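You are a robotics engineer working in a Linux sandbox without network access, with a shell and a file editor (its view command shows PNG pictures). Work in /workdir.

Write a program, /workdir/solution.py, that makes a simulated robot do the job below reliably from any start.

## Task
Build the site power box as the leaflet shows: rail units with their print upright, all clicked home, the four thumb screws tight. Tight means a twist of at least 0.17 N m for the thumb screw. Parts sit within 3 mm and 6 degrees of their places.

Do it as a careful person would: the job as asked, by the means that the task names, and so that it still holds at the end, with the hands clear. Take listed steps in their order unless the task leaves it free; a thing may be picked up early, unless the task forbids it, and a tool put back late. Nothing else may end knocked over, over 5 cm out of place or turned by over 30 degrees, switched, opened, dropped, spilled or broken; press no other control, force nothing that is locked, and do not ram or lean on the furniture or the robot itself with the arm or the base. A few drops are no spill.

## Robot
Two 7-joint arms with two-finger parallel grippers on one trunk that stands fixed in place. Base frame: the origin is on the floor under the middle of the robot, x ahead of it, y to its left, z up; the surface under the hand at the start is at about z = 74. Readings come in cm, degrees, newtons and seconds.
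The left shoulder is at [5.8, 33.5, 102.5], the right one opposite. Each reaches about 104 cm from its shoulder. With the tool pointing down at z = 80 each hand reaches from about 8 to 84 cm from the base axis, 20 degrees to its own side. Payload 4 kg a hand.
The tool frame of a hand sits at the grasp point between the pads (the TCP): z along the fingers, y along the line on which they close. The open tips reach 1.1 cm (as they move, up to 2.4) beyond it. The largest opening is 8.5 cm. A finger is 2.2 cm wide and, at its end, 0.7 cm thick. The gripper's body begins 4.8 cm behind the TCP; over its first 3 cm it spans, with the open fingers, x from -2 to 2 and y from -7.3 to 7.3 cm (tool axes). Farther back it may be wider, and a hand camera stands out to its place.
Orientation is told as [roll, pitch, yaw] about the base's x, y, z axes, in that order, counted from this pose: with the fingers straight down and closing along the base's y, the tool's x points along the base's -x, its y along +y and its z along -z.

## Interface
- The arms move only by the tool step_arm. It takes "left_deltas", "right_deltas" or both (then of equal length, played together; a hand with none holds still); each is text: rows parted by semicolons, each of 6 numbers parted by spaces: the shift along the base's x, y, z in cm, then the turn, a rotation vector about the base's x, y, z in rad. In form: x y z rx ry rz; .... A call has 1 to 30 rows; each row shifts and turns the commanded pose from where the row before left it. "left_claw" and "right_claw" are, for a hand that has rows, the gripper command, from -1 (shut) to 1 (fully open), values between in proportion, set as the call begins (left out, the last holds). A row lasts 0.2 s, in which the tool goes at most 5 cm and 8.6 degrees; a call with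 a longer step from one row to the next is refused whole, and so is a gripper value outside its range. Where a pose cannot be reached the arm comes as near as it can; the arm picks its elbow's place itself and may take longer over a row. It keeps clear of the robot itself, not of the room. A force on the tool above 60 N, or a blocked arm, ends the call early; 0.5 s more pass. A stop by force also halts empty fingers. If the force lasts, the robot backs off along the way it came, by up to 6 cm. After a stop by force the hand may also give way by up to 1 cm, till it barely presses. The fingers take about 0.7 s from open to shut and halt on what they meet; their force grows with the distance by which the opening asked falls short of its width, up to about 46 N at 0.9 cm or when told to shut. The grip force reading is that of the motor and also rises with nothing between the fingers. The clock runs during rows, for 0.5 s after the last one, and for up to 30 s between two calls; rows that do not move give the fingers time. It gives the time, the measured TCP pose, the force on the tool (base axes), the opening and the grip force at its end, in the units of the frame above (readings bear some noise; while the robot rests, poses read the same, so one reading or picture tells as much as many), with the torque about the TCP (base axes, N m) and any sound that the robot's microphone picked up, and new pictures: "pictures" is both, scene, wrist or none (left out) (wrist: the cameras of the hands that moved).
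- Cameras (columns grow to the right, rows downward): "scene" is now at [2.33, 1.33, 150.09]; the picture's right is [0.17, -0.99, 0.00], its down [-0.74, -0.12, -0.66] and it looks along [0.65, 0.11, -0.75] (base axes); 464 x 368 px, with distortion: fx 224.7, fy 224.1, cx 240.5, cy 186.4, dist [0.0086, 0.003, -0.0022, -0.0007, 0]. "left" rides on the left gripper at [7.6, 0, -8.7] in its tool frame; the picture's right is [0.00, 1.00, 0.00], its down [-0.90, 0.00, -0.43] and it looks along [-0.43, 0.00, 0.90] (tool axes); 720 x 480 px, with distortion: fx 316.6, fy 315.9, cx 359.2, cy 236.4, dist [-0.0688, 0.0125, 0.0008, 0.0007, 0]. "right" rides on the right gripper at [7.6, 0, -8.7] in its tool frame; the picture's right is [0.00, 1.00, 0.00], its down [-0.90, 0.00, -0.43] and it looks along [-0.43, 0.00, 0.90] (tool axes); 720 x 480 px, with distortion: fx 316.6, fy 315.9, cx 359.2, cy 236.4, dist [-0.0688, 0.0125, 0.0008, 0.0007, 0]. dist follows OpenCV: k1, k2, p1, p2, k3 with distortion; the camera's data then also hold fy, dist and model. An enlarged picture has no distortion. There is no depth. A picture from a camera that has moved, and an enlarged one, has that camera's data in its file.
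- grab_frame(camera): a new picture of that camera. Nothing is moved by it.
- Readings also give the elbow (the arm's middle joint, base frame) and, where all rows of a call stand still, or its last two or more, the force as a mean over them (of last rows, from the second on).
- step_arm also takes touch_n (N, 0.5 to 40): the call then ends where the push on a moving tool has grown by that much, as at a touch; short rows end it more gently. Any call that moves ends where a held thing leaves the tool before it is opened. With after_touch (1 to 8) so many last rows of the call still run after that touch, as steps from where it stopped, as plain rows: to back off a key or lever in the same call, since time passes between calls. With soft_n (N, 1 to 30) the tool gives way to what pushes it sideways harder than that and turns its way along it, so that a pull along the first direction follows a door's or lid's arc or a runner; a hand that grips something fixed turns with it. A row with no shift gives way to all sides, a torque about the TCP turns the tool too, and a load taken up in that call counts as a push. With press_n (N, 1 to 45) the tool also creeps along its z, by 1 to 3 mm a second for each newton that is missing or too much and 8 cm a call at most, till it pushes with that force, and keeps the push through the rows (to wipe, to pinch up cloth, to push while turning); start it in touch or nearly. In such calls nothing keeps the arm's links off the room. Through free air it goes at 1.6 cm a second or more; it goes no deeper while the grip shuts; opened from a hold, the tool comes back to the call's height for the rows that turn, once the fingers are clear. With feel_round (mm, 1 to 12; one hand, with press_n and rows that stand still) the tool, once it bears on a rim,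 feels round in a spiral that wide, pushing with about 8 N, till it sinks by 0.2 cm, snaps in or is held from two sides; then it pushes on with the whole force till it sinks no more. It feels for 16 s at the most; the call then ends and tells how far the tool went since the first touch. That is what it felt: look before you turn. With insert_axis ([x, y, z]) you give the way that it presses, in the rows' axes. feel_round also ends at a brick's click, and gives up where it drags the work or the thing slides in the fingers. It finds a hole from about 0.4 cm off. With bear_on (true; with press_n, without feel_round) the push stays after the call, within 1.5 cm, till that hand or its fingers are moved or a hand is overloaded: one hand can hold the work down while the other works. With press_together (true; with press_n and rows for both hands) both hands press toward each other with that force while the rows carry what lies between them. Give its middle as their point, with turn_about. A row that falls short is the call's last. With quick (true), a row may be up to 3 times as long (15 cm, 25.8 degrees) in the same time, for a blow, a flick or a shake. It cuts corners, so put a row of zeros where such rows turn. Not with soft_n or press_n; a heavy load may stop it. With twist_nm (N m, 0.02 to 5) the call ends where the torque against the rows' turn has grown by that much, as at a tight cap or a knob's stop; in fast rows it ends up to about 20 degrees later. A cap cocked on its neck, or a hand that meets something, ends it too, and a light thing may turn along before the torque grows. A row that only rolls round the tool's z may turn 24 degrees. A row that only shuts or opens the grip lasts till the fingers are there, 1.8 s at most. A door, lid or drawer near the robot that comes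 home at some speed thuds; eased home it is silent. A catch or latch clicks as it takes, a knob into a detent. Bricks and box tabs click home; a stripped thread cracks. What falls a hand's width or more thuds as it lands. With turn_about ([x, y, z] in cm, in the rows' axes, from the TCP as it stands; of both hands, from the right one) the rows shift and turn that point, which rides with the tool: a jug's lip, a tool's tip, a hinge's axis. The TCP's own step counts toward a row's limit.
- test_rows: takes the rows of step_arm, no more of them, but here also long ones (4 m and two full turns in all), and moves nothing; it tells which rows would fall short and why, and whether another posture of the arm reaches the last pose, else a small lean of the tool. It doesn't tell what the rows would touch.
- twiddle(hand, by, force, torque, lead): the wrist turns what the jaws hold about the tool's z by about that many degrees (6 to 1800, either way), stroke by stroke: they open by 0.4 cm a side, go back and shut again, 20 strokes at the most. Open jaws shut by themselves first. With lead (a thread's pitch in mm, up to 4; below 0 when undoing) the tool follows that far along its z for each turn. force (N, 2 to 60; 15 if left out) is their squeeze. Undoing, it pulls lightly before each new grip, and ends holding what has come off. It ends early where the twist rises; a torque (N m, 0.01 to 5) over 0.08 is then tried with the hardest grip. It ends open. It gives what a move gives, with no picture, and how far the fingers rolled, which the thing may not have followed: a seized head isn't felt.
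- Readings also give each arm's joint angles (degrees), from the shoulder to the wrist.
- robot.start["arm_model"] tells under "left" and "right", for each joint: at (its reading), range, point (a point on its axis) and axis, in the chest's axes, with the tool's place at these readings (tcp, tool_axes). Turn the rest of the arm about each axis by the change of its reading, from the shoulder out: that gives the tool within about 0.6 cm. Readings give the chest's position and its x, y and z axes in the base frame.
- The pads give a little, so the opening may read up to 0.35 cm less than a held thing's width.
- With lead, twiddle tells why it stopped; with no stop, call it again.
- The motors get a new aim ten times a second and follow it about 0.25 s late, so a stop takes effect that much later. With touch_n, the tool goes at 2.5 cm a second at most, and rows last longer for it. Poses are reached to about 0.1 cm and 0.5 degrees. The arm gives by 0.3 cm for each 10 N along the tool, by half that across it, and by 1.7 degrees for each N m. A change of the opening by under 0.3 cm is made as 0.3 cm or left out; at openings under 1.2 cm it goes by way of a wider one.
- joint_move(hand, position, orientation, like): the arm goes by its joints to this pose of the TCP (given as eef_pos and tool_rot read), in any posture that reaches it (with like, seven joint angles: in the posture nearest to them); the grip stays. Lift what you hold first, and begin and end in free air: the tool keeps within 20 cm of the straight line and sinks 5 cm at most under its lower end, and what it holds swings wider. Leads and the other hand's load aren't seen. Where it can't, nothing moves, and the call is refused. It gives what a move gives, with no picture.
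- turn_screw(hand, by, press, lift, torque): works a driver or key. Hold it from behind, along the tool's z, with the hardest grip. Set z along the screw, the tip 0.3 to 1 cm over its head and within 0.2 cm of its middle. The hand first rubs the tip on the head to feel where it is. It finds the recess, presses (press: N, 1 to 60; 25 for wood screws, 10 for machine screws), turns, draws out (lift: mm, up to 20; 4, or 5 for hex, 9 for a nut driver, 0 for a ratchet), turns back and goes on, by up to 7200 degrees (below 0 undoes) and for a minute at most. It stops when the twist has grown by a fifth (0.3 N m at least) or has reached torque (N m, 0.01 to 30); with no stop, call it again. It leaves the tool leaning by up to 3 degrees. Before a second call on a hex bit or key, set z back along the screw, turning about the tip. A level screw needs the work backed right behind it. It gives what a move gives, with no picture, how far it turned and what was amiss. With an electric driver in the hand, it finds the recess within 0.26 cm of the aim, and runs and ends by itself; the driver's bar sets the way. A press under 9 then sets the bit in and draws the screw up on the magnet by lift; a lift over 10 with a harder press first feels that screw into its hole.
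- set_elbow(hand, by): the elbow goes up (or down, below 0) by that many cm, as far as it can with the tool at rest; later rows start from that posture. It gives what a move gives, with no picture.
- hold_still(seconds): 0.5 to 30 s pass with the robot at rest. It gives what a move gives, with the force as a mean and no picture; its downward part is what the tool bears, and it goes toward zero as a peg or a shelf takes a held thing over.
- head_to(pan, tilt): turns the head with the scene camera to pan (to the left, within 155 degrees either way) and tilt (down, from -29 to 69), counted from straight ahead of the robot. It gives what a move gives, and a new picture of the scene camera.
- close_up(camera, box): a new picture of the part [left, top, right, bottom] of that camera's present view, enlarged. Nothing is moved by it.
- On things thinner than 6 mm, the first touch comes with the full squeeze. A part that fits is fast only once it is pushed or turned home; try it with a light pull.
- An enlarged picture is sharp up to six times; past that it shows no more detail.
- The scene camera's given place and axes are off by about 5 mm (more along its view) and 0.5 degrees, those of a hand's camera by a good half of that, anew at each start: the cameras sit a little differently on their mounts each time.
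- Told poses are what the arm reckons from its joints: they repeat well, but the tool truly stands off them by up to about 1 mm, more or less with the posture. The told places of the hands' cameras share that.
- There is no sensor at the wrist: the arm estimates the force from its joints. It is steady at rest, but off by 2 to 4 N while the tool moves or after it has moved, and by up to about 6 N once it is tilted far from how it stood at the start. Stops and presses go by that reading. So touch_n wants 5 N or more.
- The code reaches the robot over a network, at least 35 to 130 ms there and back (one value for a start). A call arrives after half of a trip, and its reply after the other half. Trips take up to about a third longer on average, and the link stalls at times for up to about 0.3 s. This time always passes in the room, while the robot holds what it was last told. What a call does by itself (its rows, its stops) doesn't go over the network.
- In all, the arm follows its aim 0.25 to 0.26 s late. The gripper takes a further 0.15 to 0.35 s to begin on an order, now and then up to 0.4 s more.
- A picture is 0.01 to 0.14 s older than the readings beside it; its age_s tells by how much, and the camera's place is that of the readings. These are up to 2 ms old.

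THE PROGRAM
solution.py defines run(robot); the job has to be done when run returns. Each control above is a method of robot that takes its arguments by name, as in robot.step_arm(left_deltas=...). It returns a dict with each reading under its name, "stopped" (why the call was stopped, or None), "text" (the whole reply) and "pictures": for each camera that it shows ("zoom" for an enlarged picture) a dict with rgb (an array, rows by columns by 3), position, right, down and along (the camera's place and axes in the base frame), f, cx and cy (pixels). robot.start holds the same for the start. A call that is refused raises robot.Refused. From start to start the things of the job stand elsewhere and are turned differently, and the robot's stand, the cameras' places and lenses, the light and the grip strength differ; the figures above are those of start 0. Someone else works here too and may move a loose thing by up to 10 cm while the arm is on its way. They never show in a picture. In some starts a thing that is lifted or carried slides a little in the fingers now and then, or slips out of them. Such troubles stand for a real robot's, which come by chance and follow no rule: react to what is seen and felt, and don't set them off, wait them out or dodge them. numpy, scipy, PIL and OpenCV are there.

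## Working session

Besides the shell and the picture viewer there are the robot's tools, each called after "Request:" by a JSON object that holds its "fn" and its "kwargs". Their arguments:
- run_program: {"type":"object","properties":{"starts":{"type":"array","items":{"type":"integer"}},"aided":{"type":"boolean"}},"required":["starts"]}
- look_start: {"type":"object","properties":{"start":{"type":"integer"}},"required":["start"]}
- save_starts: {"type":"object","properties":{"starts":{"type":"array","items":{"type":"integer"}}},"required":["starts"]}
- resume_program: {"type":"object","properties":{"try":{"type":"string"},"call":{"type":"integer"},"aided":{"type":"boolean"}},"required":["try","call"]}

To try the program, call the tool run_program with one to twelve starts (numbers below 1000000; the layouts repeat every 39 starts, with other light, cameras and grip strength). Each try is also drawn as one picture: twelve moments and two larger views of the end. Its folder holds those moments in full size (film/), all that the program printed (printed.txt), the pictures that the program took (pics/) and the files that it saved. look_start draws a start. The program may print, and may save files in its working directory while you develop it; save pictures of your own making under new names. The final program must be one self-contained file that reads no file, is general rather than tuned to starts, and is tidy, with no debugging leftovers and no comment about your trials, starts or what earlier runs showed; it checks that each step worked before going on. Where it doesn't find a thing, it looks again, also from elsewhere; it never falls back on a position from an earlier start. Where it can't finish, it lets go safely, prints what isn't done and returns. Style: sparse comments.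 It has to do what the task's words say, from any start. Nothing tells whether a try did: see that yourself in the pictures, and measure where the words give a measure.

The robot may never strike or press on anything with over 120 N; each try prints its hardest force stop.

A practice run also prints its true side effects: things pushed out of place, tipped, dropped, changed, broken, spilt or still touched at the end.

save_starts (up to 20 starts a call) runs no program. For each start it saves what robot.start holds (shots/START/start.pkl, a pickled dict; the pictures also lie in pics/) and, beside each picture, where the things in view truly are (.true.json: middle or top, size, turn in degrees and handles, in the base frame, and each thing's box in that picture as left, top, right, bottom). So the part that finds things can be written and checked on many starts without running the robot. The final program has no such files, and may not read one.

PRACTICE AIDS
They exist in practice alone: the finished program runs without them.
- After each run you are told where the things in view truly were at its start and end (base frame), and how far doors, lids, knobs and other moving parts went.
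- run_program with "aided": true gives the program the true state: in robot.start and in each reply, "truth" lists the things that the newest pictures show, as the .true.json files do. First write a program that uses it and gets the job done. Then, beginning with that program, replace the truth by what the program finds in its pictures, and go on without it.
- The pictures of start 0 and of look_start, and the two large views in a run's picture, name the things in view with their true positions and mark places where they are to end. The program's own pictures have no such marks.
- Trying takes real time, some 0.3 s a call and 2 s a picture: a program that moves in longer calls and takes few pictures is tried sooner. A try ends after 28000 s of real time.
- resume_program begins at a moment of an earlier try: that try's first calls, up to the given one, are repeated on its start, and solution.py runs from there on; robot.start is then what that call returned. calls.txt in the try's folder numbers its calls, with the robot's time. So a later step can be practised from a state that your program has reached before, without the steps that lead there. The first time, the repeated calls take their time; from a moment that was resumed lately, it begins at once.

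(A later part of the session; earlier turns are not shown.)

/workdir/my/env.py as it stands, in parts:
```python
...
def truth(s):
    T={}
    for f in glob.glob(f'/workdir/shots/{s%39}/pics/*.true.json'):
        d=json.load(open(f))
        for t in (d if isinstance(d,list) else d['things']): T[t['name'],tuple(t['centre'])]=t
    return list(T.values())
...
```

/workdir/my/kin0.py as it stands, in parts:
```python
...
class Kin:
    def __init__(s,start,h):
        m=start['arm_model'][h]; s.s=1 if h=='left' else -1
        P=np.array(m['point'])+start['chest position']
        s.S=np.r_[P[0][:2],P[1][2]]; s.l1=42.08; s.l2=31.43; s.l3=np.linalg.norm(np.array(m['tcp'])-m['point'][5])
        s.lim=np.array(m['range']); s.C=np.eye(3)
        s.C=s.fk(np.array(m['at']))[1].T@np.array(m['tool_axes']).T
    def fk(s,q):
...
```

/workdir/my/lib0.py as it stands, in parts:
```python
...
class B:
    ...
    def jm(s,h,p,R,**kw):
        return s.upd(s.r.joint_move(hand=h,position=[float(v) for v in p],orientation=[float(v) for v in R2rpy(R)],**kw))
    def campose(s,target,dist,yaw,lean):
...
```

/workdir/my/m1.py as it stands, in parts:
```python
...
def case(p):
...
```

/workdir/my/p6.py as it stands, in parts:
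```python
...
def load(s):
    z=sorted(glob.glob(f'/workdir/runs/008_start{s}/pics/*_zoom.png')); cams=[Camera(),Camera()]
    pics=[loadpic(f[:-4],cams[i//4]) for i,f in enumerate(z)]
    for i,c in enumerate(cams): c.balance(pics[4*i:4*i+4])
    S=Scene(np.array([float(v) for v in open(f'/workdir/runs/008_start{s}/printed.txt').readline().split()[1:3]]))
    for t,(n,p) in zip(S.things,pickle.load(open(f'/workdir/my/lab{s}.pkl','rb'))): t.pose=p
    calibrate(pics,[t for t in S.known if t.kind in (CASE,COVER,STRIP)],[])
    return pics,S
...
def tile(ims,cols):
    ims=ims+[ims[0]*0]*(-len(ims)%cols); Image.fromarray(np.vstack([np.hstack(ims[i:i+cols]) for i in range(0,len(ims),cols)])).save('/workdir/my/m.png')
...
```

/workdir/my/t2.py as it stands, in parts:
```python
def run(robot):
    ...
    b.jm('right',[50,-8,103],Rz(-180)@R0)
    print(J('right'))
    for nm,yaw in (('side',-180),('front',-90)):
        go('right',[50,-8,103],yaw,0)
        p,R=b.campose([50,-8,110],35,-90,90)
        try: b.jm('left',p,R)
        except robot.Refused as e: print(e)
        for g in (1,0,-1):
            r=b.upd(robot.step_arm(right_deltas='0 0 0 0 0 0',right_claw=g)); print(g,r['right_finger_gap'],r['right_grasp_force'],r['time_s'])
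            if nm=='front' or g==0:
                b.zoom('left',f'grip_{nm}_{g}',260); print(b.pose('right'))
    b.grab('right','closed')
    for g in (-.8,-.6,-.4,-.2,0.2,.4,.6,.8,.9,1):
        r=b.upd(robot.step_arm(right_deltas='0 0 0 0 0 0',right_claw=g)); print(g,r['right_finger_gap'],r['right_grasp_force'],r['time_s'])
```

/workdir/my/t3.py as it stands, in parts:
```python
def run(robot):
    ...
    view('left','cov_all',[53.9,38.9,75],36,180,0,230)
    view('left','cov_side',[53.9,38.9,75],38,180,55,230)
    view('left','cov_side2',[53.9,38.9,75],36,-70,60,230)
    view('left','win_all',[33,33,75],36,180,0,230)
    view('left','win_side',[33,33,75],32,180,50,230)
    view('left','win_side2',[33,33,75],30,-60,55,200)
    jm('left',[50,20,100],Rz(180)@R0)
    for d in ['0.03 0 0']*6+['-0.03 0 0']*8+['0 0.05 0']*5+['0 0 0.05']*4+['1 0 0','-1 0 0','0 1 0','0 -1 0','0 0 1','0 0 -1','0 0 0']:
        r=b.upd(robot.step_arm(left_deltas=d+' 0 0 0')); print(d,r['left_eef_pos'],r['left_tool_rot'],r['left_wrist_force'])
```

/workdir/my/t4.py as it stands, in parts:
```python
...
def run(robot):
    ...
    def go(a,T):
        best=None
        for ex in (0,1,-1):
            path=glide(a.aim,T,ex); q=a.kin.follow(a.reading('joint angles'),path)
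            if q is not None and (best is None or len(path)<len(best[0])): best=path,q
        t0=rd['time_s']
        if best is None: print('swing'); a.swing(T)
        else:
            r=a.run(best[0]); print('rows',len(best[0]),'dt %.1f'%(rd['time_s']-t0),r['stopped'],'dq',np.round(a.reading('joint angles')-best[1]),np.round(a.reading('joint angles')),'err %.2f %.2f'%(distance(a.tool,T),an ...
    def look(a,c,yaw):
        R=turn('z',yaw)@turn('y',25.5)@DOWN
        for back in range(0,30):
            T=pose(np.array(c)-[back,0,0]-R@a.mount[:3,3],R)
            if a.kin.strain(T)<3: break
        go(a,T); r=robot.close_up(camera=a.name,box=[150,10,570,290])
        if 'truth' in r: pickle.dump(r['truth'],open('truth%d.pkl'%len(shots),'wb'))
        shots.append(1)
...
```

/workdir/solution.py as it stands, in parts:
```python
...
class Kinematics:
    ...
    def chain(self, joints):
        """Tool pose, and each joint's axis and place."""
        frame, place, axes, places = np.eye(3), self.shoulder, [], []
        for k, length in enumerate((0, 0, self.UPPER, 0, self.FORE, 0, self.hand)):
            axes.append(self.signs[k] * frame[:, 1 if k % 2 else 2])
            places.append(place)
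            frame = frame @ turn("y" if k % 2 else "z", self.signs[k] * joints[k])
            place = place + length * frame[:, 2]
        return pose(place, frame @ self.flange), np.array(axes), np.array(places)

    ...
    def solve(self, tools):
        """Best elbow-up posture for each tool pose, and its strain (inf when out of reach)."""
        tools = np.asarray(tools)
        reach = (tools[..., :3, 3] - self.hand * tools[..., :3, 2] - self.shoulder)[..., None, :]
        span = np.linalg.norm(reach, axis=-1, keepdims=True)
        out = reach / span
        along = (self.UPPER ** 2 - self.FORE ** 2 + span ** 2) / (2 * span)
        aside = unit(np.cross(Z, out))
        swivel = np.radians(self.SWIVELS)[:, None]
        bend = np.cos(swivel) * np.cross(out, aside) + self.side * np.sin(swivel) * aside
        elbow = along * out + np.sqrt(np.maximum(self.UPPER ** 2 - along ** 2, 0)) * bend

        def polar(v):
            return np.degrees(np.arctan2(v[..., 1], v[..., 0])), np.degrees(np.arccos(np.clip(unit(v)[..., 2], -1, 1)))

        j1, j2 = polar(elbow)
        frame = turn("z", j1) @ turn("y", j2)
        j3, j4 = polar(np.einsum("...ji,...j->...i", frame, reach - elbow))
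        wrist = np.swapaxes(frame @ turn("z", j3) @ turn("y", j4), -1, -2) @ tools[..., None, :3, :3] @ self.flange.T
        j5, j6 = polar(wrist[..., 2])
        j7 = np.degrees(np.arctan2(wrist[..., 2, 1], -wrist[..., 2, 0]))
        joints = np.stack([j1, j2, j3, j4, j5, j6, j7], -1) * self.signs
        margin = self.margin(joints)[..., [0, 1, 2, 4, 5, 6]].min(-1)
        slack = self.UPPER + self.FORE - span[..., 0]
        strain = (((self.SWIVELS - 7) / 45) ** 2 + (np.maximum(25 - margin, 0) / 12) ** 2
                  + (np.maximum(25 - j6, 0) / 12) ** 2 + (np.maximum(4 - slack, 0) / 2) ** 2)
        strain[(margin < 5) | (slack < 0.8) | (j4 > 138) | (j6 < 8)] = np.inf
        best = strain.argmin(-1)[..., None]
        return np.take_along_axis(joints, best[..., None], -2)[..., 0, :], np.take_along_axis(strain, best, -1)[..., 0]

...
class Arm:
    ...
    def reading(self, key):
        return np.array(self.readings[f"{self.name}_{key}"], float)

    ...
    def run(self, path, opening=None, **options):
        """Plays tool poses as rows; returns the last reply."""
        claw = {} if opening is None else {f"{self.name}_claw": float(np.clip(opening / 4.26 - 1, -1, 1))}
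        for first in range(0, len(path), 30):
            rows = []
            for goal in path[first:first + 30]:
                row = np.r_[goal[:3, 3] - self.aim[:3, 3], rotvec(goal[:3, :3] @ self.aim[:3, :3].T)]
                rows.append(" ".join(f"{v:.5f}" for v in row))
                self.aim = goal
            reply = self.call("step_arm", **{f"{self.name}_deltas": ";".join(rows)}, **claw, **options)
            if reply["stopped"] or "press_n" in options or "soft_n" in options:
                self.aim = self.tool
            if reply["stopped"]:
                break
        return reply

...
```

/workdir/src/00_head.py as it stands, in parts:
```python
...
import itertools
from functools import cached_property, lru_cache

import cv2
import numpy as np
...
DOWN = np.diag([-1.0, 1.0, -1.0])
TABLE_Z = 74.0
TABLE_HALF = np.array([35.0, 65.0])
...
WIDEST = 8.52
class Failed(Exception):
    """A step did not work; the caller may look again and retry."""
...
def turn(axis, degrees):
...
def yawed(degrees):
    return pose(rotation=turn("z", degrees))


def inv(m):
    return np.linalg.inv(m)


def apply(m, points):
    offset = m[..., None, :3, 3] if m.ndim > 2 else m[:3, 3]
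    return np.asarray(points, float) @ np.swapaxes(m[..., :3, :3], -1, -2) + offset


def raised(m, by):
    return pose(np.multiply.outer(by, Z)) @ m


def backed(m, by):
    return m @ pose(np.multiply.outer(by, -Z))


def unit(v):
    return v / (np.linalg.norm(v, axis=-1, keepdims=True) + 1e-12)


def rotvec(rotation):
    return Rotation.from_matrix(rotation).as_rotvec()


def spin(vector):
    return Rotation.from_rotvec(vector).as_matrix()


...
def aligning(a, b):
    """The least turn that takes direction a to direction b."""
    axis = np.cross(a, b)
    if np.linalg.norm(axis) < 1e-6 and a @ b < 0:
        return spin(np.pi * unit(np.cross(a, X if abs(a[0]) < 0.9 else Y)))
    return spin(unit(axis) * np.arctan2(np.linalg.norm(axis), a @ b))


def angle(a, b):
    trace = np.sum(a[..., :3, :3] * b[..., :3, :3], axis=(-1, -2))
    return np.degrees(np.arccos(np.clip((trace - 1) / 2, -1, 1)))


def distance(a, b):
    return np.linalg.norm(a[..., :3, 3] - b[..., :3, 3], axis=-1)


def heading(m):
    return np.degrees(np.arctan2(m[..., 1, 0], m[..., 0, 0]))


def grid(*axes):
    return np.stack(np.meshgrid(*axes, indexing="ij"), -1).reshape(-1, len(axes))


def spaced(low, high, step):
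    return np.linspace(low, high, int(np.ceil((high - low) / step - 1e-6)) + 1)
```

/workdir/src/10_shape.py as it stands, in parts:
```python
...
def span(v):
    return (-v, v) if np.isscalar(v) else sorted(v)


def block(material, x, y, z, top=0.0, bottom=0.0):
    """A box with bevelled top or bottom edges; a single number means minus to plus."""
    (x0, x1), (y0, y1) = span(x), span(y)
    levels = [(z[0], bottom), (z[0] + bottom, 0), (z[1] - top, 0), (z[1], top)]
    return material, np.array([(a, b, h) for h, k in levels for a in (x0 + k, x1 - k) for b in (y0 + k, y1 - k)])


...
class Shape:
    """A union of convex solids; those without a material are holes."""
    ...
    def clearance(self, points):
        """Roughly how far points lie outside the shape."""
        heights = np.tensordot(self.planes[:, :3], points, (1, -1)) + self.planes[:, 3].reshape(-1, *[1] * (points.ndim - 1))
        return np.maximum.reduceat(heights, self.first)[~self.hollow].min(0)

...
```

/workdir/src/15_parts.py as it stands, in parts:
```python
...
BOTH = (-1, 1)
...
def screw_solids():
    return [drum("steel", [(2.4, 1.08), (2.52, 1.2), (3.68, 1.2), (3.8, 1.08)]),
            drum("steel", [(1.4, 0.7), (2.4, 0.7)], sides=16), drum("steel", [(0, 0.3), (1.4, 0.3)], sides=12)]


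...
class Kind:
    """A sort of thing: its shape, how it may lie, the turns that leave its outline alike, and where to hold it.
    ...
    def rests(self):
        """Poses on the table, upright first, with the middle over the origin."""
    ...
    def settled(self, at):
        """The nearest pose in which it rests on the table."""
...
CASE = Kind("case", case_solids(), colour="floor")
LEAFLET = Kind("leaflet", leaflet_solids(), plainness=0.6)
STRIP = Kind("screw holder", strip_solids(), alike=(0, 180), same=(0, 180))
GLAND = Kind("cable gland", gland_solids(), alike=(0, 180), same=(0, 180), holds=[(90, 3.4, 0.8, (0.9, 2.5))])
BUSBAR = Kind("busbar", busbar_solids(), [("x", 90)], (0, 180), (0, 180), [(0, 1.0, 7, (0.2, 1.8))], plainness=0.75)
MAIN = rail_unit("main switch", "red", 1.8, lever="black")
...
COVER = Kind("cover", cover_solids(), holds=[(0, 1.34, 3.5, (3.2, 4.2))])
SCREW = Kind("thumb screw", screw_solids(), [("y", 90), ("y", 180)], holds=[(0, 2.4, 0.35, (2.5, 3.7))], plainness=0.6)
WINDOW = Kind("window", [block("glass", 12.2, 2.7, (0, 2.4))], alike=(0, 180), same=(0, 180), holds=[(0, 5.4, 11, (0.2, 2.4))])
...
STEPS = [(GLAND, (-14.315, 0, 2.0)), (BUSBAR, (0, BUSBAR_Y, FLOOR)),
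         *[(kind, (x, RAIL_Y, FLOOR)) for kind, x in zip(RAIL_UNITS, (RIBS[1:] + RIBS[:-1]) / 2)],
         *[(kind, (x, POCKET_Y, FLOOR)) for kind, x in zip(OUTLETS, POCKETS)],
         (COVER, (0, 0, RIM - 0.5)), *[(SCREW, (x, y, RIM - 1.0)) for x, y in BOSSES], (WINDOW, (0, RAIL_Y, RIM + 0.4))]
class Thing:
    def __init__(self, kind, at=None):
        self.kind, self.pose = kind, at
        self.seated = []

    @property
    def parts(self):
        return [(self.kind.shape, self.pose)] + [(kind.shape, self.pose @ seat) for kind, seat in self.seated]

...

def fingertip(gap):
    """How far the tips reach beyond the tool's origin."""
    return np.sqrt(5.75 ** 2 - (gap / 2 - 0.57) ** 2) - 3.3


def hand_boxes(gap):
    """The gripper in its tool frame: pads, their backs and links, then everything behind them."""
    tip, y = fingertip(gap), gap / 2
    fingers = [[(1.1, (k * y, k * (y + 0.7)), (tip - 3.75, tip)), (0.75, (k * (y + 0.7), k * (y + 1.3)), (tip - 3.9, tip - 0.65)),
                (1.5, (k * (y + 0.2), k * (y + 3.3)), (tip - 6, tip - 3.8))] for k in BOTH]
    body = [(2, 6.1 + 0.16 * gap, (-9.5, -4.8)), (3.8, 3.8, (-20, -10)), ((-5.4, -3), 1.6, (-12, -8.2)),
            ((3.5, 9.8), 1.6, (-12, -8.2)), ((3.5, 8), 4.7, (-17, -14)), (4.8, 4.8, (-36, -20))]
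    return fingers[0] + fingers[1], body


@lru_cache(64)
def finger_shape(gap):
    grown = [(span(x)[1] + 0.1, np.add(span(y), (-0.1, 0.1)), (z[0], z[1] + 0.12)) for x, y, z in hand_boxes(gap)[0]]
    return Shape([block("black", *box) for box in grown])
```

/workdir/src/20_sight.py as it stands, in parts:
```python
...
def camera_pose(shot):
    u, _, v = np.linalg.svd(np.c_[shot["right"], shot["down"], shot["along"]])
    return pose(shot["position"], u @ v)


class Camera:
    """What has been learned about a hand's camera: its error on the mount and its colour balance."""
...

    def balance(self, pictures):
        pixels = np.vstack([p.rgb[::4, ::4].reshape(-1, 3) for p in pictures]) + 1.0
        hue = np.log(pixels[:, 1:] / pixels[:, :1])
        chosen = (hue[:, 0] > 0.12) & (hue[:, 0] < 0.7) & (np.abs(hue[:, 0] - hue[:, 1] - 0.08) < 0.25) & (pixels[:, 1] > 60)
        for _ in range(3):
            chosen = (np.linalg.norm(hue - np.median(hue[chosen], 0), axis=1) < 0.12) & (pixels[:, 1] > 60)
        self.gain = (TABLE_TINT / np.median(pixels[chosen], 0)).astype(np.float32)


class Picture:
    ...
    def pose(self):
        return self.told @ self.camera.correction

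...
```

View /workdir/my/m.png

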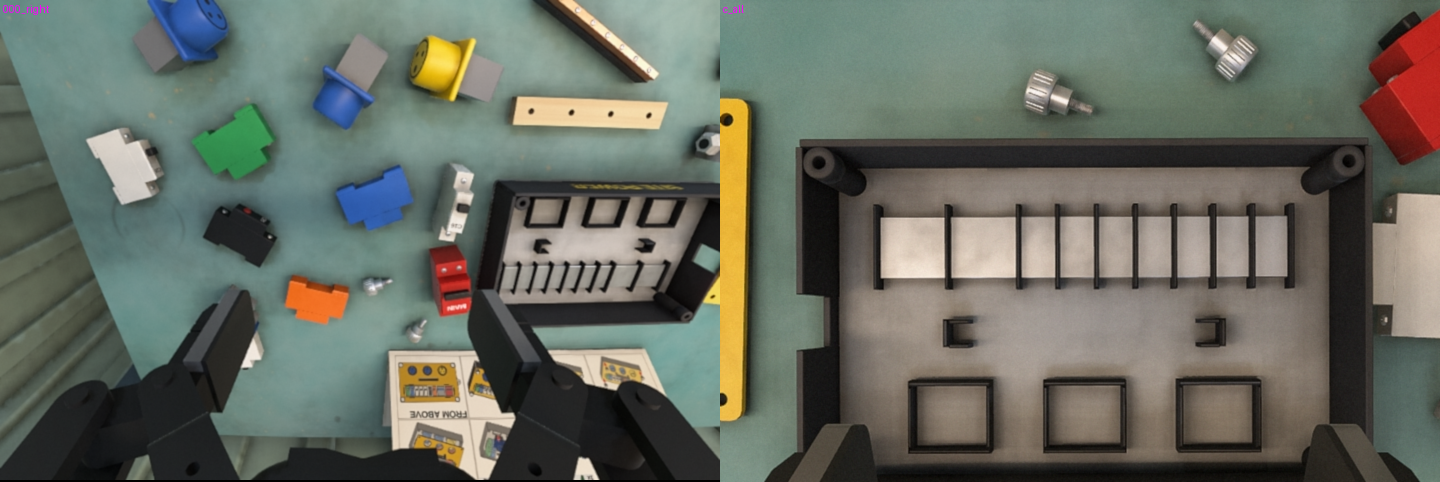

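```bash
cd /workdir; python - <<'E'
s=open('src/15_parts.py').read()
a=s.index('def fingertip')
s=s[:a].rstrip()+'''


def fingertip(gap):
    """How far the tips reach beyond the tool's origin."""
    return np.sqrt(5.75 ** 2 - (gap / 2 - 0.57) ** 2) - 3.3


def hand_boxes(shut, opening):
    """The room that the gripper takes between two gaps, in its tool frame: fingertips, links and body."""
    tip, root, inner, outer = fingertip(shut), fingertip(opening), shut / 2, opening / 2
    tips = [box for k in BOTH for box in ((1.1, (k * inner, k * (outer + 0.7)), (root - 3.75, tip)),
                                          (0.75, (k * outer, k * (outer + 1.3)), (root - 3.9, tip - 0.65)))]
    links = [(1.6, (k * (inner + 0.2), k * (outer + 3.3)), (root - 6, tip - 3.8)) for k in BOTH] + [(2, 6.1 + 0.16 * opening, (-9.5, -4.8))]
    body = [(3.8, 3.8, (-20, -10)), ((-5.4, -3), 1.6, (-12, -8.2)), ((3.5, 9.8), 1.6, (-12, -8.2)),
            ((3.5, 8), 4.7, (-17, -14)), (4.8, 4.8, (-36, -20))]
    return tips, links, body


def box_points(boxes, step):
    """Points over the faces of boxes."""
    found = []
    for box in boxes:
        points = grid(*[spaced(*span(side), step) for side in box])
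        found.append(points[((points == points.min(0)) | (points == points.max(0))).any(1)])
    return np.vstack(found)


@lru_cache(64)
def finger_shape(gap):
    tips, links, _ = hand_boxes(gap, gap)
    return Shape([block("black", *[np.add(span(side), (-0.1, 0.1)) for side in box]) for box in tips + links])
'''
s=s.replace('''[(0, 1.0, 7, (0.2, 1.8))], plainness=0.75)''','''[(0, 1.0, 7, (0.2, 1.8)), (0, 0.68, 7, (1.8, 2.7))],
              plainness=0.75)''')
s=s.replace('''SCREW = Kind("thumb screw", screw_solids(), [("y", 90), ("y", 180)], holds=[(0, 2.4, 0.35, (2.5, 3.7))], plainness=0.6)''',
'''SCREW = Kind("thumb screw", screw_solids(), [("y", 90), ("y", 180)], same=range(0, 360, 30),
             holds=[(degrees, 2.4, 0.35, (2.5, 3.7)) for degrees in range(0, 180, 30)], plainness=0.6)''')
s=s.replace('''        self.seated = []
''','''        self.seated, self.last, self.oriented = [], None, False
''')
open('src/15_parts.py','w').write(s)
E
cat > src/35_room.py <<'E'


# ---------------------------------------------------------------- room to move, ways to hold

class Relief:
    """The height of the table and of all that stands on it, grown by several margins."""
    CELL = 0.125
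    MARGINS = (0.125, 0.5, 1.25, 2.0)

    def __init__(self, table, parts):
        self.origin = table - TABLE_HALF
        heights = np.full((2 * TABLE_HALF / self.CELL).astype(int), TABLE_Z, np.float32)
        for shape, at in parts:
            for index in np.flatnonzero(~shape.hollow):
                cells = (apply(at, shape.solids[index])[:, :2] - self.origin) / self.CELL
                low, high = np.clip([cells.min(0), cells.max(0) + 2], 0, heights.shape).astype(int)
                window = heights[low[0]:high[0], low[1]:high[1]]
                if window.size:
                    inside = cv2.fillConvexPoly(np.zeros(window.shape, np.uint8), cv2.convexHull(np.int32((cells - low)[:, ::-1] * 8)), 1, shift=3)
                    xs, ys = [self.origin[k] + self.CELL * np.arange(low[k], high[k]) for k in (0, 1)]
                    tops = [-(a * xs[:, None] + b * ys + d) / c for a, b, c, d in shape.planes[shape.owner == index] @ inv(at) if c > 0.3]
                    np.maximum(window, np.min(tops, 0) * inside, out=window)
        widths = [2 * round(margin / self.CELL) + 1 for margin in self.MARGINS]
        kernels = [cv2.getStructuringElement(cv2.MORPH_ELLIPSE if w < 30 else cv2.MORPH_RECT, (w, w)) for w in widths]
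        self.levels = [cv2.dilate(heights, kernel) + margin for kernel, margin in zip(kernels, self.MARGINS)]

    def under(self, points, level):
        cells = np.clip(((points[..., :2] - self.origin) / self.CELL + 0.5).astype(int), 0, np.subtract(self.levels[0].shape, 1))
        return self.levels[level][cells[..., 0], cells[..., 1]]

    def lacking(self, poses, points, level):
        """How much higher each pose has to be for its points to be clear."""
        points = apply(poses, points)
        return (self.under(points, level) - points[..., 2]).max(-1)


@lru_cache(64)
def hand_points(shut, opening):
    tips, links, body = hand_boxes(shut, opening)
    tips = box_points(tips, 0.4)
    return tips[(tips[:, 2] > fingertip(shut) - 0.7) | (np.abs(tips[:, 0]) > 0.74)], box_points(links, 1.1), box_points(body, 2.5)


@lru_cache(64)
def bulk_points(kind):
    corners = kind.shape.corners
    return box_points([np.transpose([corners.min(0), corners.max(0)])], 2.0)


class Grasps:
    """The ways to hold a kind: tool poses in its frame, with gaps and a cost for a poor hold."""

    def __init__(self, kind):
        found = []
        for degrees, width, half, (bottom, top) in kind.holds:
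            face = grid(np.linspace(-half, half, 41), [0], np.linspace(bottom, top, 21))
            tips, links, body = hand_boxes(width + 0.3, width + 0.3)
            edges = np.vstack([box_points(tips[:2], 0.55), box_points(links[:1] + links[2:], 1.0), box_points(body[1:3], 1.5)])
            places = grid(spaced(-min(half, 3.5) - 0.4, min(half, 3.5) + 0.4, 0.2 + 0.15 * min(half, 4)), [0], np.arange(top - 0.5, bottom - 1.2, -0.2))
            for lean, flip in itertools.product(range(-75, 76, 15), (0, 180)):
                tools = backed(pose(places, turn("y", lean) @ turn("z", flip) @ DOWN), fingertip(width))
                local = apply(inv(tools), face) - (0, 0, fingertip(width))
                touching = (np.abs(local[..., 0]) < 1.1) & (local[..., 2] < 0) & (local[..., 2] > -3.5)
                area = touching.mean(1) * 2 * half * (top - bottom)
                middle = touching @ face / np.maximum(touching.sum(1), 1)[:, None]
                off_centre = np.abs(np.sum(touching * local[..., 0], 1)) / np.maximum(touching.sum(1), 1)
                deep = np.sum(touching * -local[..., 2], 1) / np.maximum(touching.sum(1), 1)
                full = min(2 * half, 2.2) * min(top - bottom, 2.0)
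                cost = (0.8 * np.maximum(full / (area + 1e-3), 1) + (middle[:, 0] / max(half / 3, 1)) ** 2 + 2 * off_centre ** 2
                        + np.maximum(deep - 1.3, 0) + (width > 7) * 1.5 + (width < 0.9) * 1.0)
                tools, cost = yawed(degrees) @ tools[cost < 5], cost[cost < 5]
                free = kind.shape.clearance(apply(tools, edges)).min(-1) > 0.12 if len(tools) else []
                for k in np.flatnonzero(free)[np.argsort(cost[free])][:24]:
                    found += [(tools[k], width, min(width + room, WIDEST), cost[k] + extra) for room, extra in ((1.1, 0), (0.55, 1.5))]
        self.tools, self.widths, self.openings, self.costs = map(np.array, zip(*found))

    def clear(self, chosen, tools, relief):
        result = np.zeros(len(chosen), bool)
        for gaps in set(zip(self.widths[chosen], self.openings[chosen])):
            rest = np.flatnonzero((self.widths[chosen] == gaps[0]) & (self.openings[chosen] == gaps[1]))
            for level, points in enumerate(hand_points(*gaps)):
                rest = rest[relief.lacking(tools[rest], points, level) < 0]
            result[rest] = True
        return result


grasps_of = lru_cache(None)(Grasps)


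def tilt(tools):
    return np.degrees(np.arccos(np.clip(-tools[..., 2, 2], -1, 1)))
E
cat > src/40_arm.py <<'E'


# ---------------------------------------------------------------- arms

class Kinematics:
    UPPER, FORE = 42.08, 31.43
    SWIVELS = np.arange(-45.0, 61.0, 15.0)

    def __init__(self, start, hand):
        model = start["arm_model"][hand]
        points = np.array(model["point"]) + start["chest position"]
        self.side = 1 if hand == "left" else -1
        self.signs = np.array([-self.side, 1, self.side, 1, self.side, 1, self.side])
        self.shoulder = np.r_[points[0, :2], points[1, 2]]
        self.hand = np.linalg.norm(np.subtract(model["tcp"], model["point"][5]))
        self.limits = np.array(model["range"])
        self.flange = np.eye(3)
        self.flange = self.chain(model["at"])[0][:3, :3].T @ np.array(model["tool_axes"]).T

    def chain(self, joints):
        """Tool pose, and each joint's axis and place."""
        frame, place, axes, places = np.eye(3), self.shoulder, [], []
        for k, length in enumerate((0, 0, self.UPPER, 0, self.FORE, 0, self.hand)):
            axes.append(self.signs[k] * frame[:, 1 if k % 2 else 2])
            places.append(place)
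            frame = frame @ turn("y" if k % 2 else "z", self.signs[k] * joints[k])
            place = place + length * frame[:, 2]
        return pose(place, frame @ self.flange), np.array(axes), np.array(places)

    def margin(self, joints):
        return np.minimum(joints - self.limits[:, 0], self.limits[:, 1] - joints)

    def solve(self, tools):
        """The best elbow-up posture for each tool pose, and its strain (inf when out of reach)."""
        wrist = backed(tools, self.hand)[..., None, :3, 3]
        length = np.linalg.norm(wrist - self.shoulder, axis=-1, keepdims=True)
        out = (wrist - self.shoulder) / length
        along = (self.UPPER ** 2 - self.FORE ** 2 + length ** 2) / (2 * length)
        aside, swivel = unit(np.cross(Z, out)), np.radians(self.SWIVELS)[:, None]
        bend = np.cos(swivel) * np.cross(out, aside) + self.side * np.sin(swivel) * aside
        elbow = along * out + np.sqrt(np.maximum(self.UPPER ** 2 - along ** 2, 0)) * bend

        def polar(v):
            return np.degrees(np.arctan2(v[..., 1], v[..., 0])), np.degrees(np.arccos(np.clip(unit(v)[..., 2], -1, 1)))

        j1, j2 = polar(elbow)
        behind = np.sum(elbow[..., :2] * out[..., :2], -1) < 0
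        j1, j2 = np.where(behind, j1 - 180 * np.sign(j1), j1), np.where(behind, -j2, j2)
        frame = turn("z", j1) @ turn("y", j2)
        j3, j4 = polar(np.einsum("...ji,...j->...i", frame, length * out - elbow))
        rest = np.swapaxes(frame @ turn("z", j3) @ turn("y", j4), -1, -2) @ tools[..., None, :3, :3] @ self.flange.T
        j5, j6 = polar(rest[..., 2])
        j7 = np.degrees(np.arctan2(rest[..., 2, 1], -rest[..., 2, 0]))
        joints = np.stack([j1, j2, j3, j4, j5, j6, j7], -1) * self.signs
        margin = self.margin(joints)[..., [0, 1, 2, 4, 5, 6]].min(-1)
        slack = self.UPPER + self.FORE - length[..., 0]
        strain = (((self.SWIVELS - 7) / 35) ** 2 + (np.maximum(30 - margin, 0) / 12) ** 2 + (np.maximum(30 - j6, 0) / 12) ** 2
                  + (np.maximum(5 - slack, 0) / 2) ** 2 + (np.maximum(j4 - 115, 0) / 12) ** 2)
        at_trunk = (wrist[..., 0] < 24) & (wrist[..., 1] * self.side < 45) | (wrist[..., 0] < 12)
        strain[(margin < 6) | (slack < 0.8) | (j4 > 136) | (j6 < 10) | at_trunk] = np.inf
        best = strain.argmin(-1)[..., None]
        return np.take_along_axis(joints, best[..., None], -2)[..., 0, :], np.take_along_axis(strain, best, -1)[..., 0]

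    def strain(self, tools):
        return self.solve(tools)[1]

    def follow(self, joints, path):
        """The posture after following a path with the least joint motion, or None if a joint runs out."""
        joints = np.array(joints, float)
        for goal in path:
            for _ in range(3):
                tool, axes, places = self.chain(joints)
                jacobian = np.r_[np.cross(axes, tool[:3, 3] - places).T / 100, axes.T]
                error = np.r_[(goal[:3, 3] - tool[:3, 3]) / 100, rotvec(goal[:3, :3] @ tool[:3, :3].T)]
                joints += np.degrees(jacobian.T @ np.linalg.solve(jacobian @ jacobian.T + 1e-5 * np.eye(6), error))
            if self.margin(joints).min() < 2 or np.linalg.norm(error) > 0.005:
                return None
        return joints


def glide(a, b, step=4.8, extra_turns=0, pivot=0.0):
    """Poses from a to b. The point pivot cm behind the tool goes straight; the roll may go the long way round."""
    a, b = backed(a, pivot), backed(b, pivot)
    swing = rotvec(aligning(a[:3, 2], b[:3, 2]))
    roll = heading((spin(swing) @ a[:3, :3]).T @ b[:3, :3]) + 360 * extra_turns
    n = int(np.ceil(max(distance(a, b), np.hypot(np.degrees(np.linalg.norm(swing)), roll) * 4.8 / 8.3, 1e-3) / step))
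    t = np.arange(1, n + 1)[:, None] / n
    return list(backed(pose(a[:3, 3] + t * (b[:3, 3] - a[:3, 3]), spin(t * swing) @ a[:3, :3] @ turn("z", t[:, 0] * roll)), -pivot))


def arch(path, lacking):
    """The lowest arch over a path that gives each pose the height it lacks, in steps as long as a row allows."""
    path = np.array(path)
    heights = path[:, 2, 3] + np.maximum(lacking, 0)
    along = np.arange(len(path))
    points = np.r_[np.c_[along, heights], [[0, 0], [along[-1], 0]]]
    knots = np.sort([k for k in ConvexHull(points).vertices if k < len(path)])
    path[:, 2, 3] = np.interp(along, knots, heights[knots])
    dense = [path[0]] + [at for a, b in zip(path, path[1:]) for at in glide(a, b, 1.0)]
    kept = dense[:1]
    for at, following in zip(dense[1:], dense[2:]):
        if distance(kept[-1], following) > 4.9 or angle(kept[-1], following) > 8.4:
            kept.append(at)
    return kept + dense[-1:]


class Arm:
    def __init__(self, robot, name, readings):
        self.robot, self.name, self.readings = robot, name, readings
        self.kinematics, self.camera = Kinematics(robot.start, name), Camera()
        self.aim, self.opening = self.tool, WIDEST
        self.mount = inv(self.tool) @ camera_pose(robot.start["pictures"][name])
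        self.held = self.hold = None

    def reading(self, key):
        return np.array(self.readings[f"{self.name}_{key}"], float)

    @property
    def tool(self):
        return pose(self.reading("eef_pos"), Rotation.from_euler("xyz", self.reading("tool_rot"), degrees=True).as_matrix() @ DOWN)

    @property
    def gap(self):
        return float(self.reading("finger_gap"))

    @property
    def bulk(self):
        """Points all over the hand and what it holds."""
        points = box_points(sum(hand_boxes(min(self.gap, self.opening), max(self.gap, self.opening)), []), 2.5)
        return np.vstack([points, apply(self.hold, bulk_points(self.held.kind))]) if self.held else points

    def call(self, control, **arguments):
        reply = getattr(self.robot, control)(**arguments)
        self.readings.update(reply)
        return reply

    def run(self, path, opening=None, **options):
        """Plays tool poses as rows and returns the last reply."""
        if opening is not None:
            self.opening = opening
            options[f"{self.name}_claw"] = float(np.clip(2 * opening / WIDEST - 1, -1, 1))
        for first in range(0, len(path), 30):
            rows = []
            for goal in path[first:first + 30]:
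                row = np.r_[goal[:3, 3] - self.aim[:3, 3], rotvec(goal[:3, :3] @ self.aim[:3, :3].T)]
                rows.append(" ".join(f"{v:.5f}" for v in row))
                self.aim = goal
            reply = self.call("step_arm", **{f"{self.name}_deltas": ";".join(rows)}, **options)
            if reply["stopped"] or "press_n" in options or "soft_n" in options:
                self.aim = self.tool
            if reply["stopped"]:
                break
        return reply

    def line(self, goal, step=4.8, **options):
        return self.run(glide(self.aim, goal, step), **options)

    def grip(self, opening):
        return self.run([self.aim], opening=opening)

    def swing(self, goal):
        joints, strain = self.kinematics.solve(goal)
        like = {"like": joints.round(1).tolist()} if np.isfinite(strain) else {}
        euler = Rotation.from_matrix(goal[:3, :3] @ DOWN).as_euler("xyz", degrees=True)
        self.call("joint_move", hand=self.name, position=goal[:3, 3].tolist(), orientation=euler.tolist(), **like)
        self.aim = goal

    def picture(self, box):
        reply = self.call("close_up", camera=self.name, box=list(box))
        return Picture(reply["pictures"]["zoom"], self.camera, self.tool, self.gap)

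    def route(self, goal, relief, then=()):
        """The shortest path over the relief to a pose above goal from which the arm can go on, or None."""
        bulk, routes = self.bulk, []
        for extra_turns in (0, 1, -1):
            line = np.array([self.aim] + glide(self.aim, goal, 1.5, extra_turns, self.kinematics.hand))
            over = arch(line, relief.lacking(line, bulk, 3))
            path = (glide(self.aim, over[0], 3.0) + over[:1] if distance(self.aim, over[0]) > 0.1 else []) + over[1:]
            if not routes or len(path) < len(routes[0]):
                joints = self.kinematics.follow(self.reading("joint angles"), path + [goal, *then])
                if joints is not None and self.comfortable(joints):
                    routes = [path]
        return routes[0] if routes else None

    def comfortable(self, joints):
        places = self.kinematics.chain(joints)[2]
        return self.kinematics.margin(joints).min() > 4 and places[3, 2] > self.kinematics.shoulder[2] + 2 and abs(joints[2]) < 125

    def travel(self, goal, relief, then=(), opening=None):
        """Goes to goal, or as far above it as the relief asks."""
        self.opening = self.opening if opening is None else opening
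        path = self.route(goal, relief, then)
        if path is None:
            self.unwind(goal, relief)
            path = self.route(goal, relief, then)
        if path is None:
            raise Failed(f"the {self.name} arm finds no way")
        reply = self.run(path + path[-1:], opening=opening)
        if reply["stopped"] or distance(self.tool, path[-1]) > 1 or angle(self.tool, path[-1]) > 3:
            self.aim = self.tool
            raise Failed(f"the {self.name} arm did not arrive: {reply['stopped']}")

    def hub(self, like):
        """A high, near pose, turned much like the given one."""
        upright = pose((0, 0, 0), aligning(like[:3, 2], -Z) @ like[:3, :3])
        places = grid([42], self.kinematics.side * np.array([20, 35, 50]), [101])
        hubs = (pose(places)[:, None] @ yawed([0, -20, 20]) @ upright).reshape(-1, 4, 4)
        return hubs[np.argmin(np.minimum(self.kinematics.strain(hubs), 50) + distance(hubs, like) / 20 + angle(hubs, upright) / 20)]

    def unwind(self, goal, relief):
        """Takes a fresh posture high above the table."""
        above = raised(self.aim, max(0, relief.lacking(self.aim, self.bulk, 3)))
        hub = pose(self.hub(self.aim)[:3, 3], aligning(self.aim[:3, 2], -Z) @ self.aim[:3, :3])
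        line = np.array([above] + glide(above, hub, 1.5, 0, self.kinematics.hand))
        self.run(glide(self.aim, above, 3.0) + [at for a, b in itertools.pairwise([above] + arch(line, relief.lacking(line, self.bulk, 3)))
                                                for at in glide(a, b, 4.95)])
        self.swing(self.hub(goal))
E
cat > my/g1.py <<'E'
exec(open('/workdir/my/env.py').read())
for k in dict.fromkeys(k for k,_ in STEPS):
    t0=time.time(); g=grasps_of(k); tl=tilt(g.tools).round()
    print(k.name,len(g.tools),'%.1fs'%(time.time()-t0),{int(a):round(g.costs[tl==a].min(),1) for a in np.unique(tl)})
print([len(p) for p in hand_points(4.5,5.6)])
E
python my/g1.py
```

```text
cable gland 1056 0.8s {0: np.float64(0.8), 15: np.float64(0.8), 30: np.float64(0.8), 45: np.float64(0.8), 60: np.float64(0.8), 75: np.float64(0.8)}
busbar 1132 0.4s {0: np.float64(0.8), 15: np.float64(0.8), 30: np.float64(0.8), 45: np.float64(0.8), 60: np.float64(1.0), 75: np.float64(2.3)}
main switch 1552 1.5s {0: np.float64(0.9), 15: np.float64(1.3), 30: np.float64(1.6), 45: np.float64(2.1), 60: np.float64(2.4), 75: np.float64(2.5)}
earth leakage trip 1552 1.5s {0: np.float64(0.9), 15: np.float64(1.3), 30: np.float64(1.6), 45: np.float64(2.1), 60: np.float64(2.4), 75: np.float64(2.5)}
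surge arrester 1592 1.3s {0: np.float64(0.9), 15: np.float64(1.1), 30: np.float64(1.6), 45: np.float64(1.9), 60: np.float64(2.3), 75: np.float64(2.3)}
supply lamp 1592 1.3s {0: np.float64(0.9), 15: np.float64(1.1), 30: np.float64(1.6), 45: np.float64(1.9), 60: np.float64(2.3), 75: np.float64(2.3)}
circuit breaker 1592 1.3s {0: np.float64(0.9), 15: np.float64(1.1), 30: np.float64(1.6), 45: np.float64(1.9), 60: np.float64(2.3), 75: np.float64(2.3)}
neutral block 1592 1.4s {0: np.float64(0.9), 15: np.float64(1.1), 30: np.float64(1.6), 45: np.float64(1.9), 60: np.float64(2.3), 75: np.float64(2.3)}
earth block 1592 1.4s {0: np.float64(0.9), 15: np.float64(1.1), 30: np.float64(1.6), 45: np.float64(1.9), 60: np.float64(2.3), 75: np.float64(2.3)}
yellow outlet 6336 10.4s {0: np.float64(0.8), 15: np.float64(0.8), 30: np.float64(0.8), 45: np.float64(0.8), 60: np.float64(0.8), 75: np.float64(0.8)}
blue outlet 6336 8.7s {0: np.float64(0.8), 15: np.float64(0.8), 30: np.float64(0.8), 45: np.float64(0.8), 60: np.float64(0.8), 75: np.float64(0.8)}
cover 434 1.1s {0: np.float64(0.9), 15: np.float64(0.8), 30: np.float64(0.8), 45: np.float64(0.8), 60: np.float64(1.1), 75: np.float64(1.3)}
thumb screw 6336 2.3s {0: np.float64(0.8), 15: np.float64(0.8), 30: np.float64(0.8), 45: np.float64(0.8), 60: np.float64(0.8), 75: np.float64(0.8)}
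window 864 0.2s {0: np.float64(0.9), 15: np.float64(0.8), 30: np.float64(0.8), 45: np.float64(0.9), 60: np.float64(1.3)}
[520, 412, 338]
```

```bash
cd /workdir; cat > src/50_plan.py <<'E'


# ---------------------------------------------------------------- planning

class Move(NamedTuple):
    """Take a thing with an arm and a grasp, and put it at a place: in an anchor's frame, or on the table."""
    cost: float
    thing: Thing
    arm: Arm
    grasp: int
    place: np.ndarray
    anchor: Thing = None

    @property
    def goal(self):
        return self.place if self.anchor is None else self.anchor.pose @ self.place

    @property
    def hold(self):
        return grasps_of(self.thing.kind).tools[self.grasp]


def upright(at):
    return at[2, 2] > 0.9


def standoff(tool):
    return raised(backed(tool, 3), 5)


class Planner:
    """Finds the next move that brings one thing nearer to its seat in the case."""

    def __init__(self, scene, arms, thing, seat, *ignored):
        self.scene, self.arms, self.thing, self.kind, self.seat = scene, arms, thing, thing.kind, seat
        self.grasps, self.relief = grasps_of(thing.kind), Relief(scene.table, scene.parts(thing, *ignored))

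    def costs(self, at, wanted=True, lift=8.0, ease=45, steepest=61):
        """What it costs each arm to hold the thing at a pose with each grasp."""
        tools = at @ self.grasps.tools
        chosen = np.flatnonzero(wanted & (tilt(tools) < steepest) & (np.abs(tools[:, 2, 1]) < 0.2))
        chosen = chosen[self.grasps.clear(chosen, tools[chosen], self.relief)]
        costs, tools = np.full((len(self.arms), len(tools)), np.inf), tools[chosen]
        for k, arm in enumerate(self.arms):
            costs[k, chosen] = arm.kinematics.strain(raised(tools[:, None], [0, lift])).mean(1) + (tilt(tools) / ease) ** 2
        return costs

    def leading(self, costs, count):
        """Marks the cheapest few grasps of each family."""
        costs, marked = costs.min(0), np.zeros(costs.shape[1], bool)
        for family in np.unique(self.grasps.families[np.isfinite(costs)]):
            members = np.flatnonzero((self.grasps.families == family) & np.isfinite(costs))
            marked[members[np.argsort(costs[members])[:count]]] = True
        return marked

    @cached_property
    def taking(self):
        tools = standoff(self.thing.pose @ self.grasps.tools)
        way = [np.minimum(distance(arm.aim, tools) / 8, 1) + np.minimum(angle(arm.aim, tools) / 60, 1) for arm in self.arms]
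        return self.costs(self.thing.pose) + self.grasps.costs + np.array(way) + self.thing.shunned

    def seating(self, place, wanted=True, anchor=None):
        at = (anchor or self.scene.case).pose @ place
        lift = self.relief.lacking(at, bulk_points(self.kind), 2)
        return self.costs(at, wanted, lift, *((45, 61) if self.kind is SCREW else (18, 31)))

    def cheapest(self, costs, place, anchor=None):
        arm, grasp = np.unravel_index(costs.argmin(), costs.shape)
        return Move(costs[arm, grasp], self.thing, self.arms[arm], grasp, place, anchor)

    def direct(self):
        wanted = self.leading(self.taking, 4) if self.kind is SCREW else np.isfinite(self.taking).any(0)
        places = self.seat @ self.kind.same
        return min((self.cheapest(self.taking + self.seating(place, wanted), place, self.scene.case) for place in places), key=lambda m: m.cost)

    def onward(self, rest):
        """For each arm and grasp: the cost of the move after the thing has been put down in a rest."""
        if upright(rest) or self.kind is SCREW:
            wanted = np.abs((rest @ self.grasps.tools)[:, 2, 1]) < 0.2
            return np.min([self.seating(place, wanted) for place in self.seat @ self.kind.same], 0) + self.grasps.costs
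        tools = self.kind.rests[0] @ self.grasps.tools
        return np.tile(np.where(tilt(tools) < 61, (tilt(tools) / 45) ** 2 + self.grasps.costs, np.inf), (len(self.arms), 1))

    def via(self, rest, spots=None, away=None):
        """The best move to a free spot on the table from which the thing can go on."""
        onward = self.onward(rest)
        if spots is None:
            places = grid(*[middle + np.arange(7 - half, half - 7, 3.5) for middle, half in zip(self.scene.table, TABLE_HALF)], [0])
            spots = (pose(places)[:, None] @ yawed(heading(self.scene.case.pose) + np.arange(0, 360, 30)) @ rest).reshape(-1, 4, 4)
        points = apply(spots, bulk_points(self.kind))
        free, roomy = [self.relief.under(points, k).max(1) < TABLE_Z + Relief.MARGINS[k] + 0.05 for k in (2, 3)]
        extra = (distance(spots, self.thing.pose) + distance(spots, self.scene.case.pose)) / 30 + 1.5 * ~roomy
        if away is not None:
            free &= distance(spots, away) > 16
        nearest = np.flatnonzero(free)[np.argsort(extra[free])]
        spots, extra = spots[nearest[:1500]], extra[nearest[:1500]]
        legs, hopes = [], extra
        for costs in (self.taking, onward):
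            tools = rest @ self.grasps.tools
            sound = (tilt(tools) < 61) & (np.abs(tools[:, 2, 1]) < 0.2) & (apply(tools, grid([-1.1, 1.1], [0], [1.0]))[..., 2].min(1) > TABLE_Z)
            costs = np.where(sound, costs, np.inf)
            legs.append((costs, self.leading(costs, 8)))
            hope = np.full(len(spots), np.inf)
            for k, arm in enumerate(self.arms):
                best = np.flatnonzero(self.leading(costs[k:k + 1], 1))
                best = best[np.argsort(costs[k, best])[:8]]
                if len(best) and len(spots):
                    there = raised(spots[:, None] @ self.grasps.tools[best], 4)
                    hope = np.minimum(hope, (arm.kinematics.strain(there) + (tilt(there) / 45) ** 2 + costs[k, best]).min(1))
            hopes = hopes + hope
        best = Move(np.inf, self.thing, None, 0, None)
        for k in np.argsort(hopes)[:120]:
            if hopes[k] > best.cost - 0.3 or not np.isfinite(hopes[k]):
                break
            first, second = [costs + self.costs(spots[k], wanted) for costs, wanted in legs]
            best = min(best, self.cheapest(first + second.min() + extra[k], spots[k]), key=lambda m: m.cost)
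        return best

    def move(self, earlier=None):
        """Straight to the seat if that can be done well, else by way of the table."""
        standing = self.kind.rests[0]
        direct = self.direct() if upright(self.thing.pose) or self.kind is SCREW else Move(np.inf, self.thing, None, 0, None)
        if direct.cost < 12 + 4 * self.thing.handled:
            return direct
        if earlier is not None and earlier.anchor is None:
            again = self.via(self.kind.settled(earlier.place), earlier.place[None])
            if again.cost < earlier.cost + 2:
                return again
        moves = [direct] + ([] if self.kind is SCREW else [self.via(standing)])
        if not upright(self.thing.pose) and min(m.cost for m in moves) > 28:
            moves.append(self.via(self.kind.settled(self.thing.pose) if False else self.lying()))
        return min(moves, key=lambda m: m.cost)

    def lying(self):
        at = self.kind.settled(self.thing.pose)
        return pose(-apply(at, self.kind.shape.centre) * (1, 1, 0)) @ at


def next_move(scene, arms, things, seat, earlier=None):
    """The best next move for one of several like things; failing that, one that clears a neighbour away."""
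    best = min((Planner(scene, arms, thing, seat).move(earlier) for thing in things), key=lambda m: m.cost)
    if np.isfinite(best.cost):
        return best
    for thing in things:
        loose = [t for t in scene.known if t is not thing and t.kind.holds and t.kind is not COVER]
        for neighbour in sorted(loose, key=lambda t: np.linalg.norm(t.centre - thing.centre))[:4]:
            if np.isfinite(Planner(scene, arms, thing, seat, neighbour).move().cost):
                planner = Planner(scene, arms, neighbour, pose(dict(STEPS)[neighbour.kind]))
                for rest in [neighbour.kind.rests[0]] * (neighbour.kind is not SCREW) + [planner.lying()]:
                    move = planner.via(rest, away=thing.pose)
                    if np.isfinite(move.cost):
                        return move
    raise Failed(f"no way to take the {things[0].kind.name}")
E
python - <<'E'
s=open('/workdir/src/50_plan.py').read()
s=s.replace("self.via(self.kind.settled(self.thing.pose) if False else self.lying())","self.via(self.lying())")
open('/workdir/src/50_plan.py','w').write(s)
s=open('/workdir/src/00_head.py').read()
s=s.replace("from functools import cached_property, lru_cache\n","from functools import cached_property, lru_cache\nfrom typing import NamedTuple\n")
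open('/workdir/src/00_head.py','w').write(s)
s=open('/workdir/src/15_parts.py').read()
s=s.replace("        self.seated, self.last, self.oriented = [], None, False\n","        self.seated, self.last, self.oriented, self.handled, self.shunned = [], None, False, 0, 0.0\n")
open('/workdir/src/15_parts.py','w').write(s)
s=open('/workdir/src/35_room.py').read()
s=s.replace("""                free = kind.shape.clearance(apply(tools, edges)).min(-1) > 0.12 if len(tools) else []
                for k in np.flatnonzero(free)[np.argsort(cost[free])][:24]:
                    found += [(tools[k], width, min(width + room, WIDEST), cost[k] + extra) for room, extra in ((1.1, 0), (0.55, 1.5))]
        self.tools, self.widths, self.openings, self.costs = map(np.array, zip(*found))
""","""                points, family = apply(tools, edges), len(found)
                inside = np.all((points > kind.shape.corners.min(0) - 0.2) & (points < kind.shape.corners.max(0) + 0.2), -1)
                if inside.any():
                    inside[inside] = kind.shape.clearance(points[inside]) < 0.12
                free = np.flatnonzero(~inside.any(1))
                for k in free[np.argsort(cost[free])][:24]:
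                    found += [(tools[k], width, min(width + room, WIDEST), cost[k] + extra, family) for room, extra in ((1.1, 0), (0.55, 1.5))]
        self.tools, self.widths, self.openings, self.costs, self.families = map(np.array, zip(*found))
""")
open('/workdir/src/35_room.py','w').write(s)
E
cat > my/g2.py <<'E'
exec(open('/workdir/my/env.py').read())
KN={k.name:k for k in [CASE,LEAFLET,STRIP]+[k for k,_ in STEPS]}
for s in (0,3,16):
  tr=truth(s)
  for n,p in pickle.load(open(f'/workdir/my/lab{s}.pkl','rb')):
    if p is None: continue
    t=Thing(KN[n],p); d=min(tr,key=lambda q:np.linalg.norm(q['centre']-t.centre))
    if np.linalg.norm(d['centre']-t.centre)<1 and (s==0 or d['tilt']): print(s,n[:8],d['yaw'],d['tilt'],'zaz %.0f xaz %.0f'%(np.degrees(np.arctan2(p[1,2],p[0,2])),heading(p)),end=' | ')
print(d)
E
python my/g2.py
```

```text
0 case -90.0 0 zaz 0 xaz -90 | 0 cable gl 169.0 0 zaz 0 xaz 169 | 0 busbar 83.0 0 zaz 0 xaz 83 | 0 main swi -46.0 90 zaz -46 xaz -46 | 0 earth le 1.0 90 zaz 0 xaz 0 | 0 surge ar -180.0 90 zaz -180 xaz -180 | 0 supply l -43.0 90 zaz -43 xaz -43 | 0 circuit  -5.0 90 zaz -6 xaz -6 | 0 circuit  -143.0 90 zaz -143 xaz -143 | 0 circuit  6.0 90 zaz 5 xaz 5 | 0 neutral  -72.0 0 zaz 0 xaz -72 | 0 earth bl 176.0 90 zaz 176 xaz 176 | 0 yellow o -75.0 0 zaz 0 xaz -75 | 0 blue out 9.0 80 zaz -171 xaz -171 | 0 blue out 2.0 80 zaz -178 xaz -178 | 0 cover -172.0 0 zaz 0 xaz -172 | 3 earth le 54.0 90 zaz 47 xaz 47 | 3 surge ar -15.0 90 zaz -15 xaz -15 | 3 supply l 147.0 90 zaz 147 xaz 147 | 3 circuit  104.0 90 zaz 104 xaz 104 | 3 circuit  7.0 90 zaz 6 xaz 6 | 3 neutral  21.0 90 zaz 21 xaz 21 | 3 earth bl 27.0 90 zaz 27 xaz 27 | 3 yellow o 74.0 80 zaz -106 xaz -106 | 3 blue out -64.0 80 zaz 117 xaz 117 | 3 blue out 147.0 80 zaz -33 xaz -33 | 16 main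 swi -165.0 90 zaz -166 xaz -166 | 16 earth le 92.0 90 zaz 92 xaz 92 | 16 surge ar 172.0 90 zaz 172 xaz 172 | 16 supply l 174.0 90 zaz 174 xaz 174 | 16 circuit  6.0 90 zaz 5 xaz 5 | 16 circuit  -96.0 90 zaz -96 xaz -96 | 16 neutral  -56.0 90 zaz -57 xaz -57 | 16 earth bl -106.0 90 zaz -106 xaz -106 | 16 yellow o -173.0 80 zaz 6 xaz 6 | 16 blue out -152.0 80 zaz 28 xaz 28 | 16 blue out 53.0 80 zaz -127 xaz -127 | {'name': 'power box cover', 'centre': [61.8, 57.8, 76.2], 'size': [29.0, 18.4, 4.3], 'yaw': 35.0, 'tilt': 0, 'foot_top_z': [74.0, 78.3], 'box': [429, 94, 651, 346]}
```

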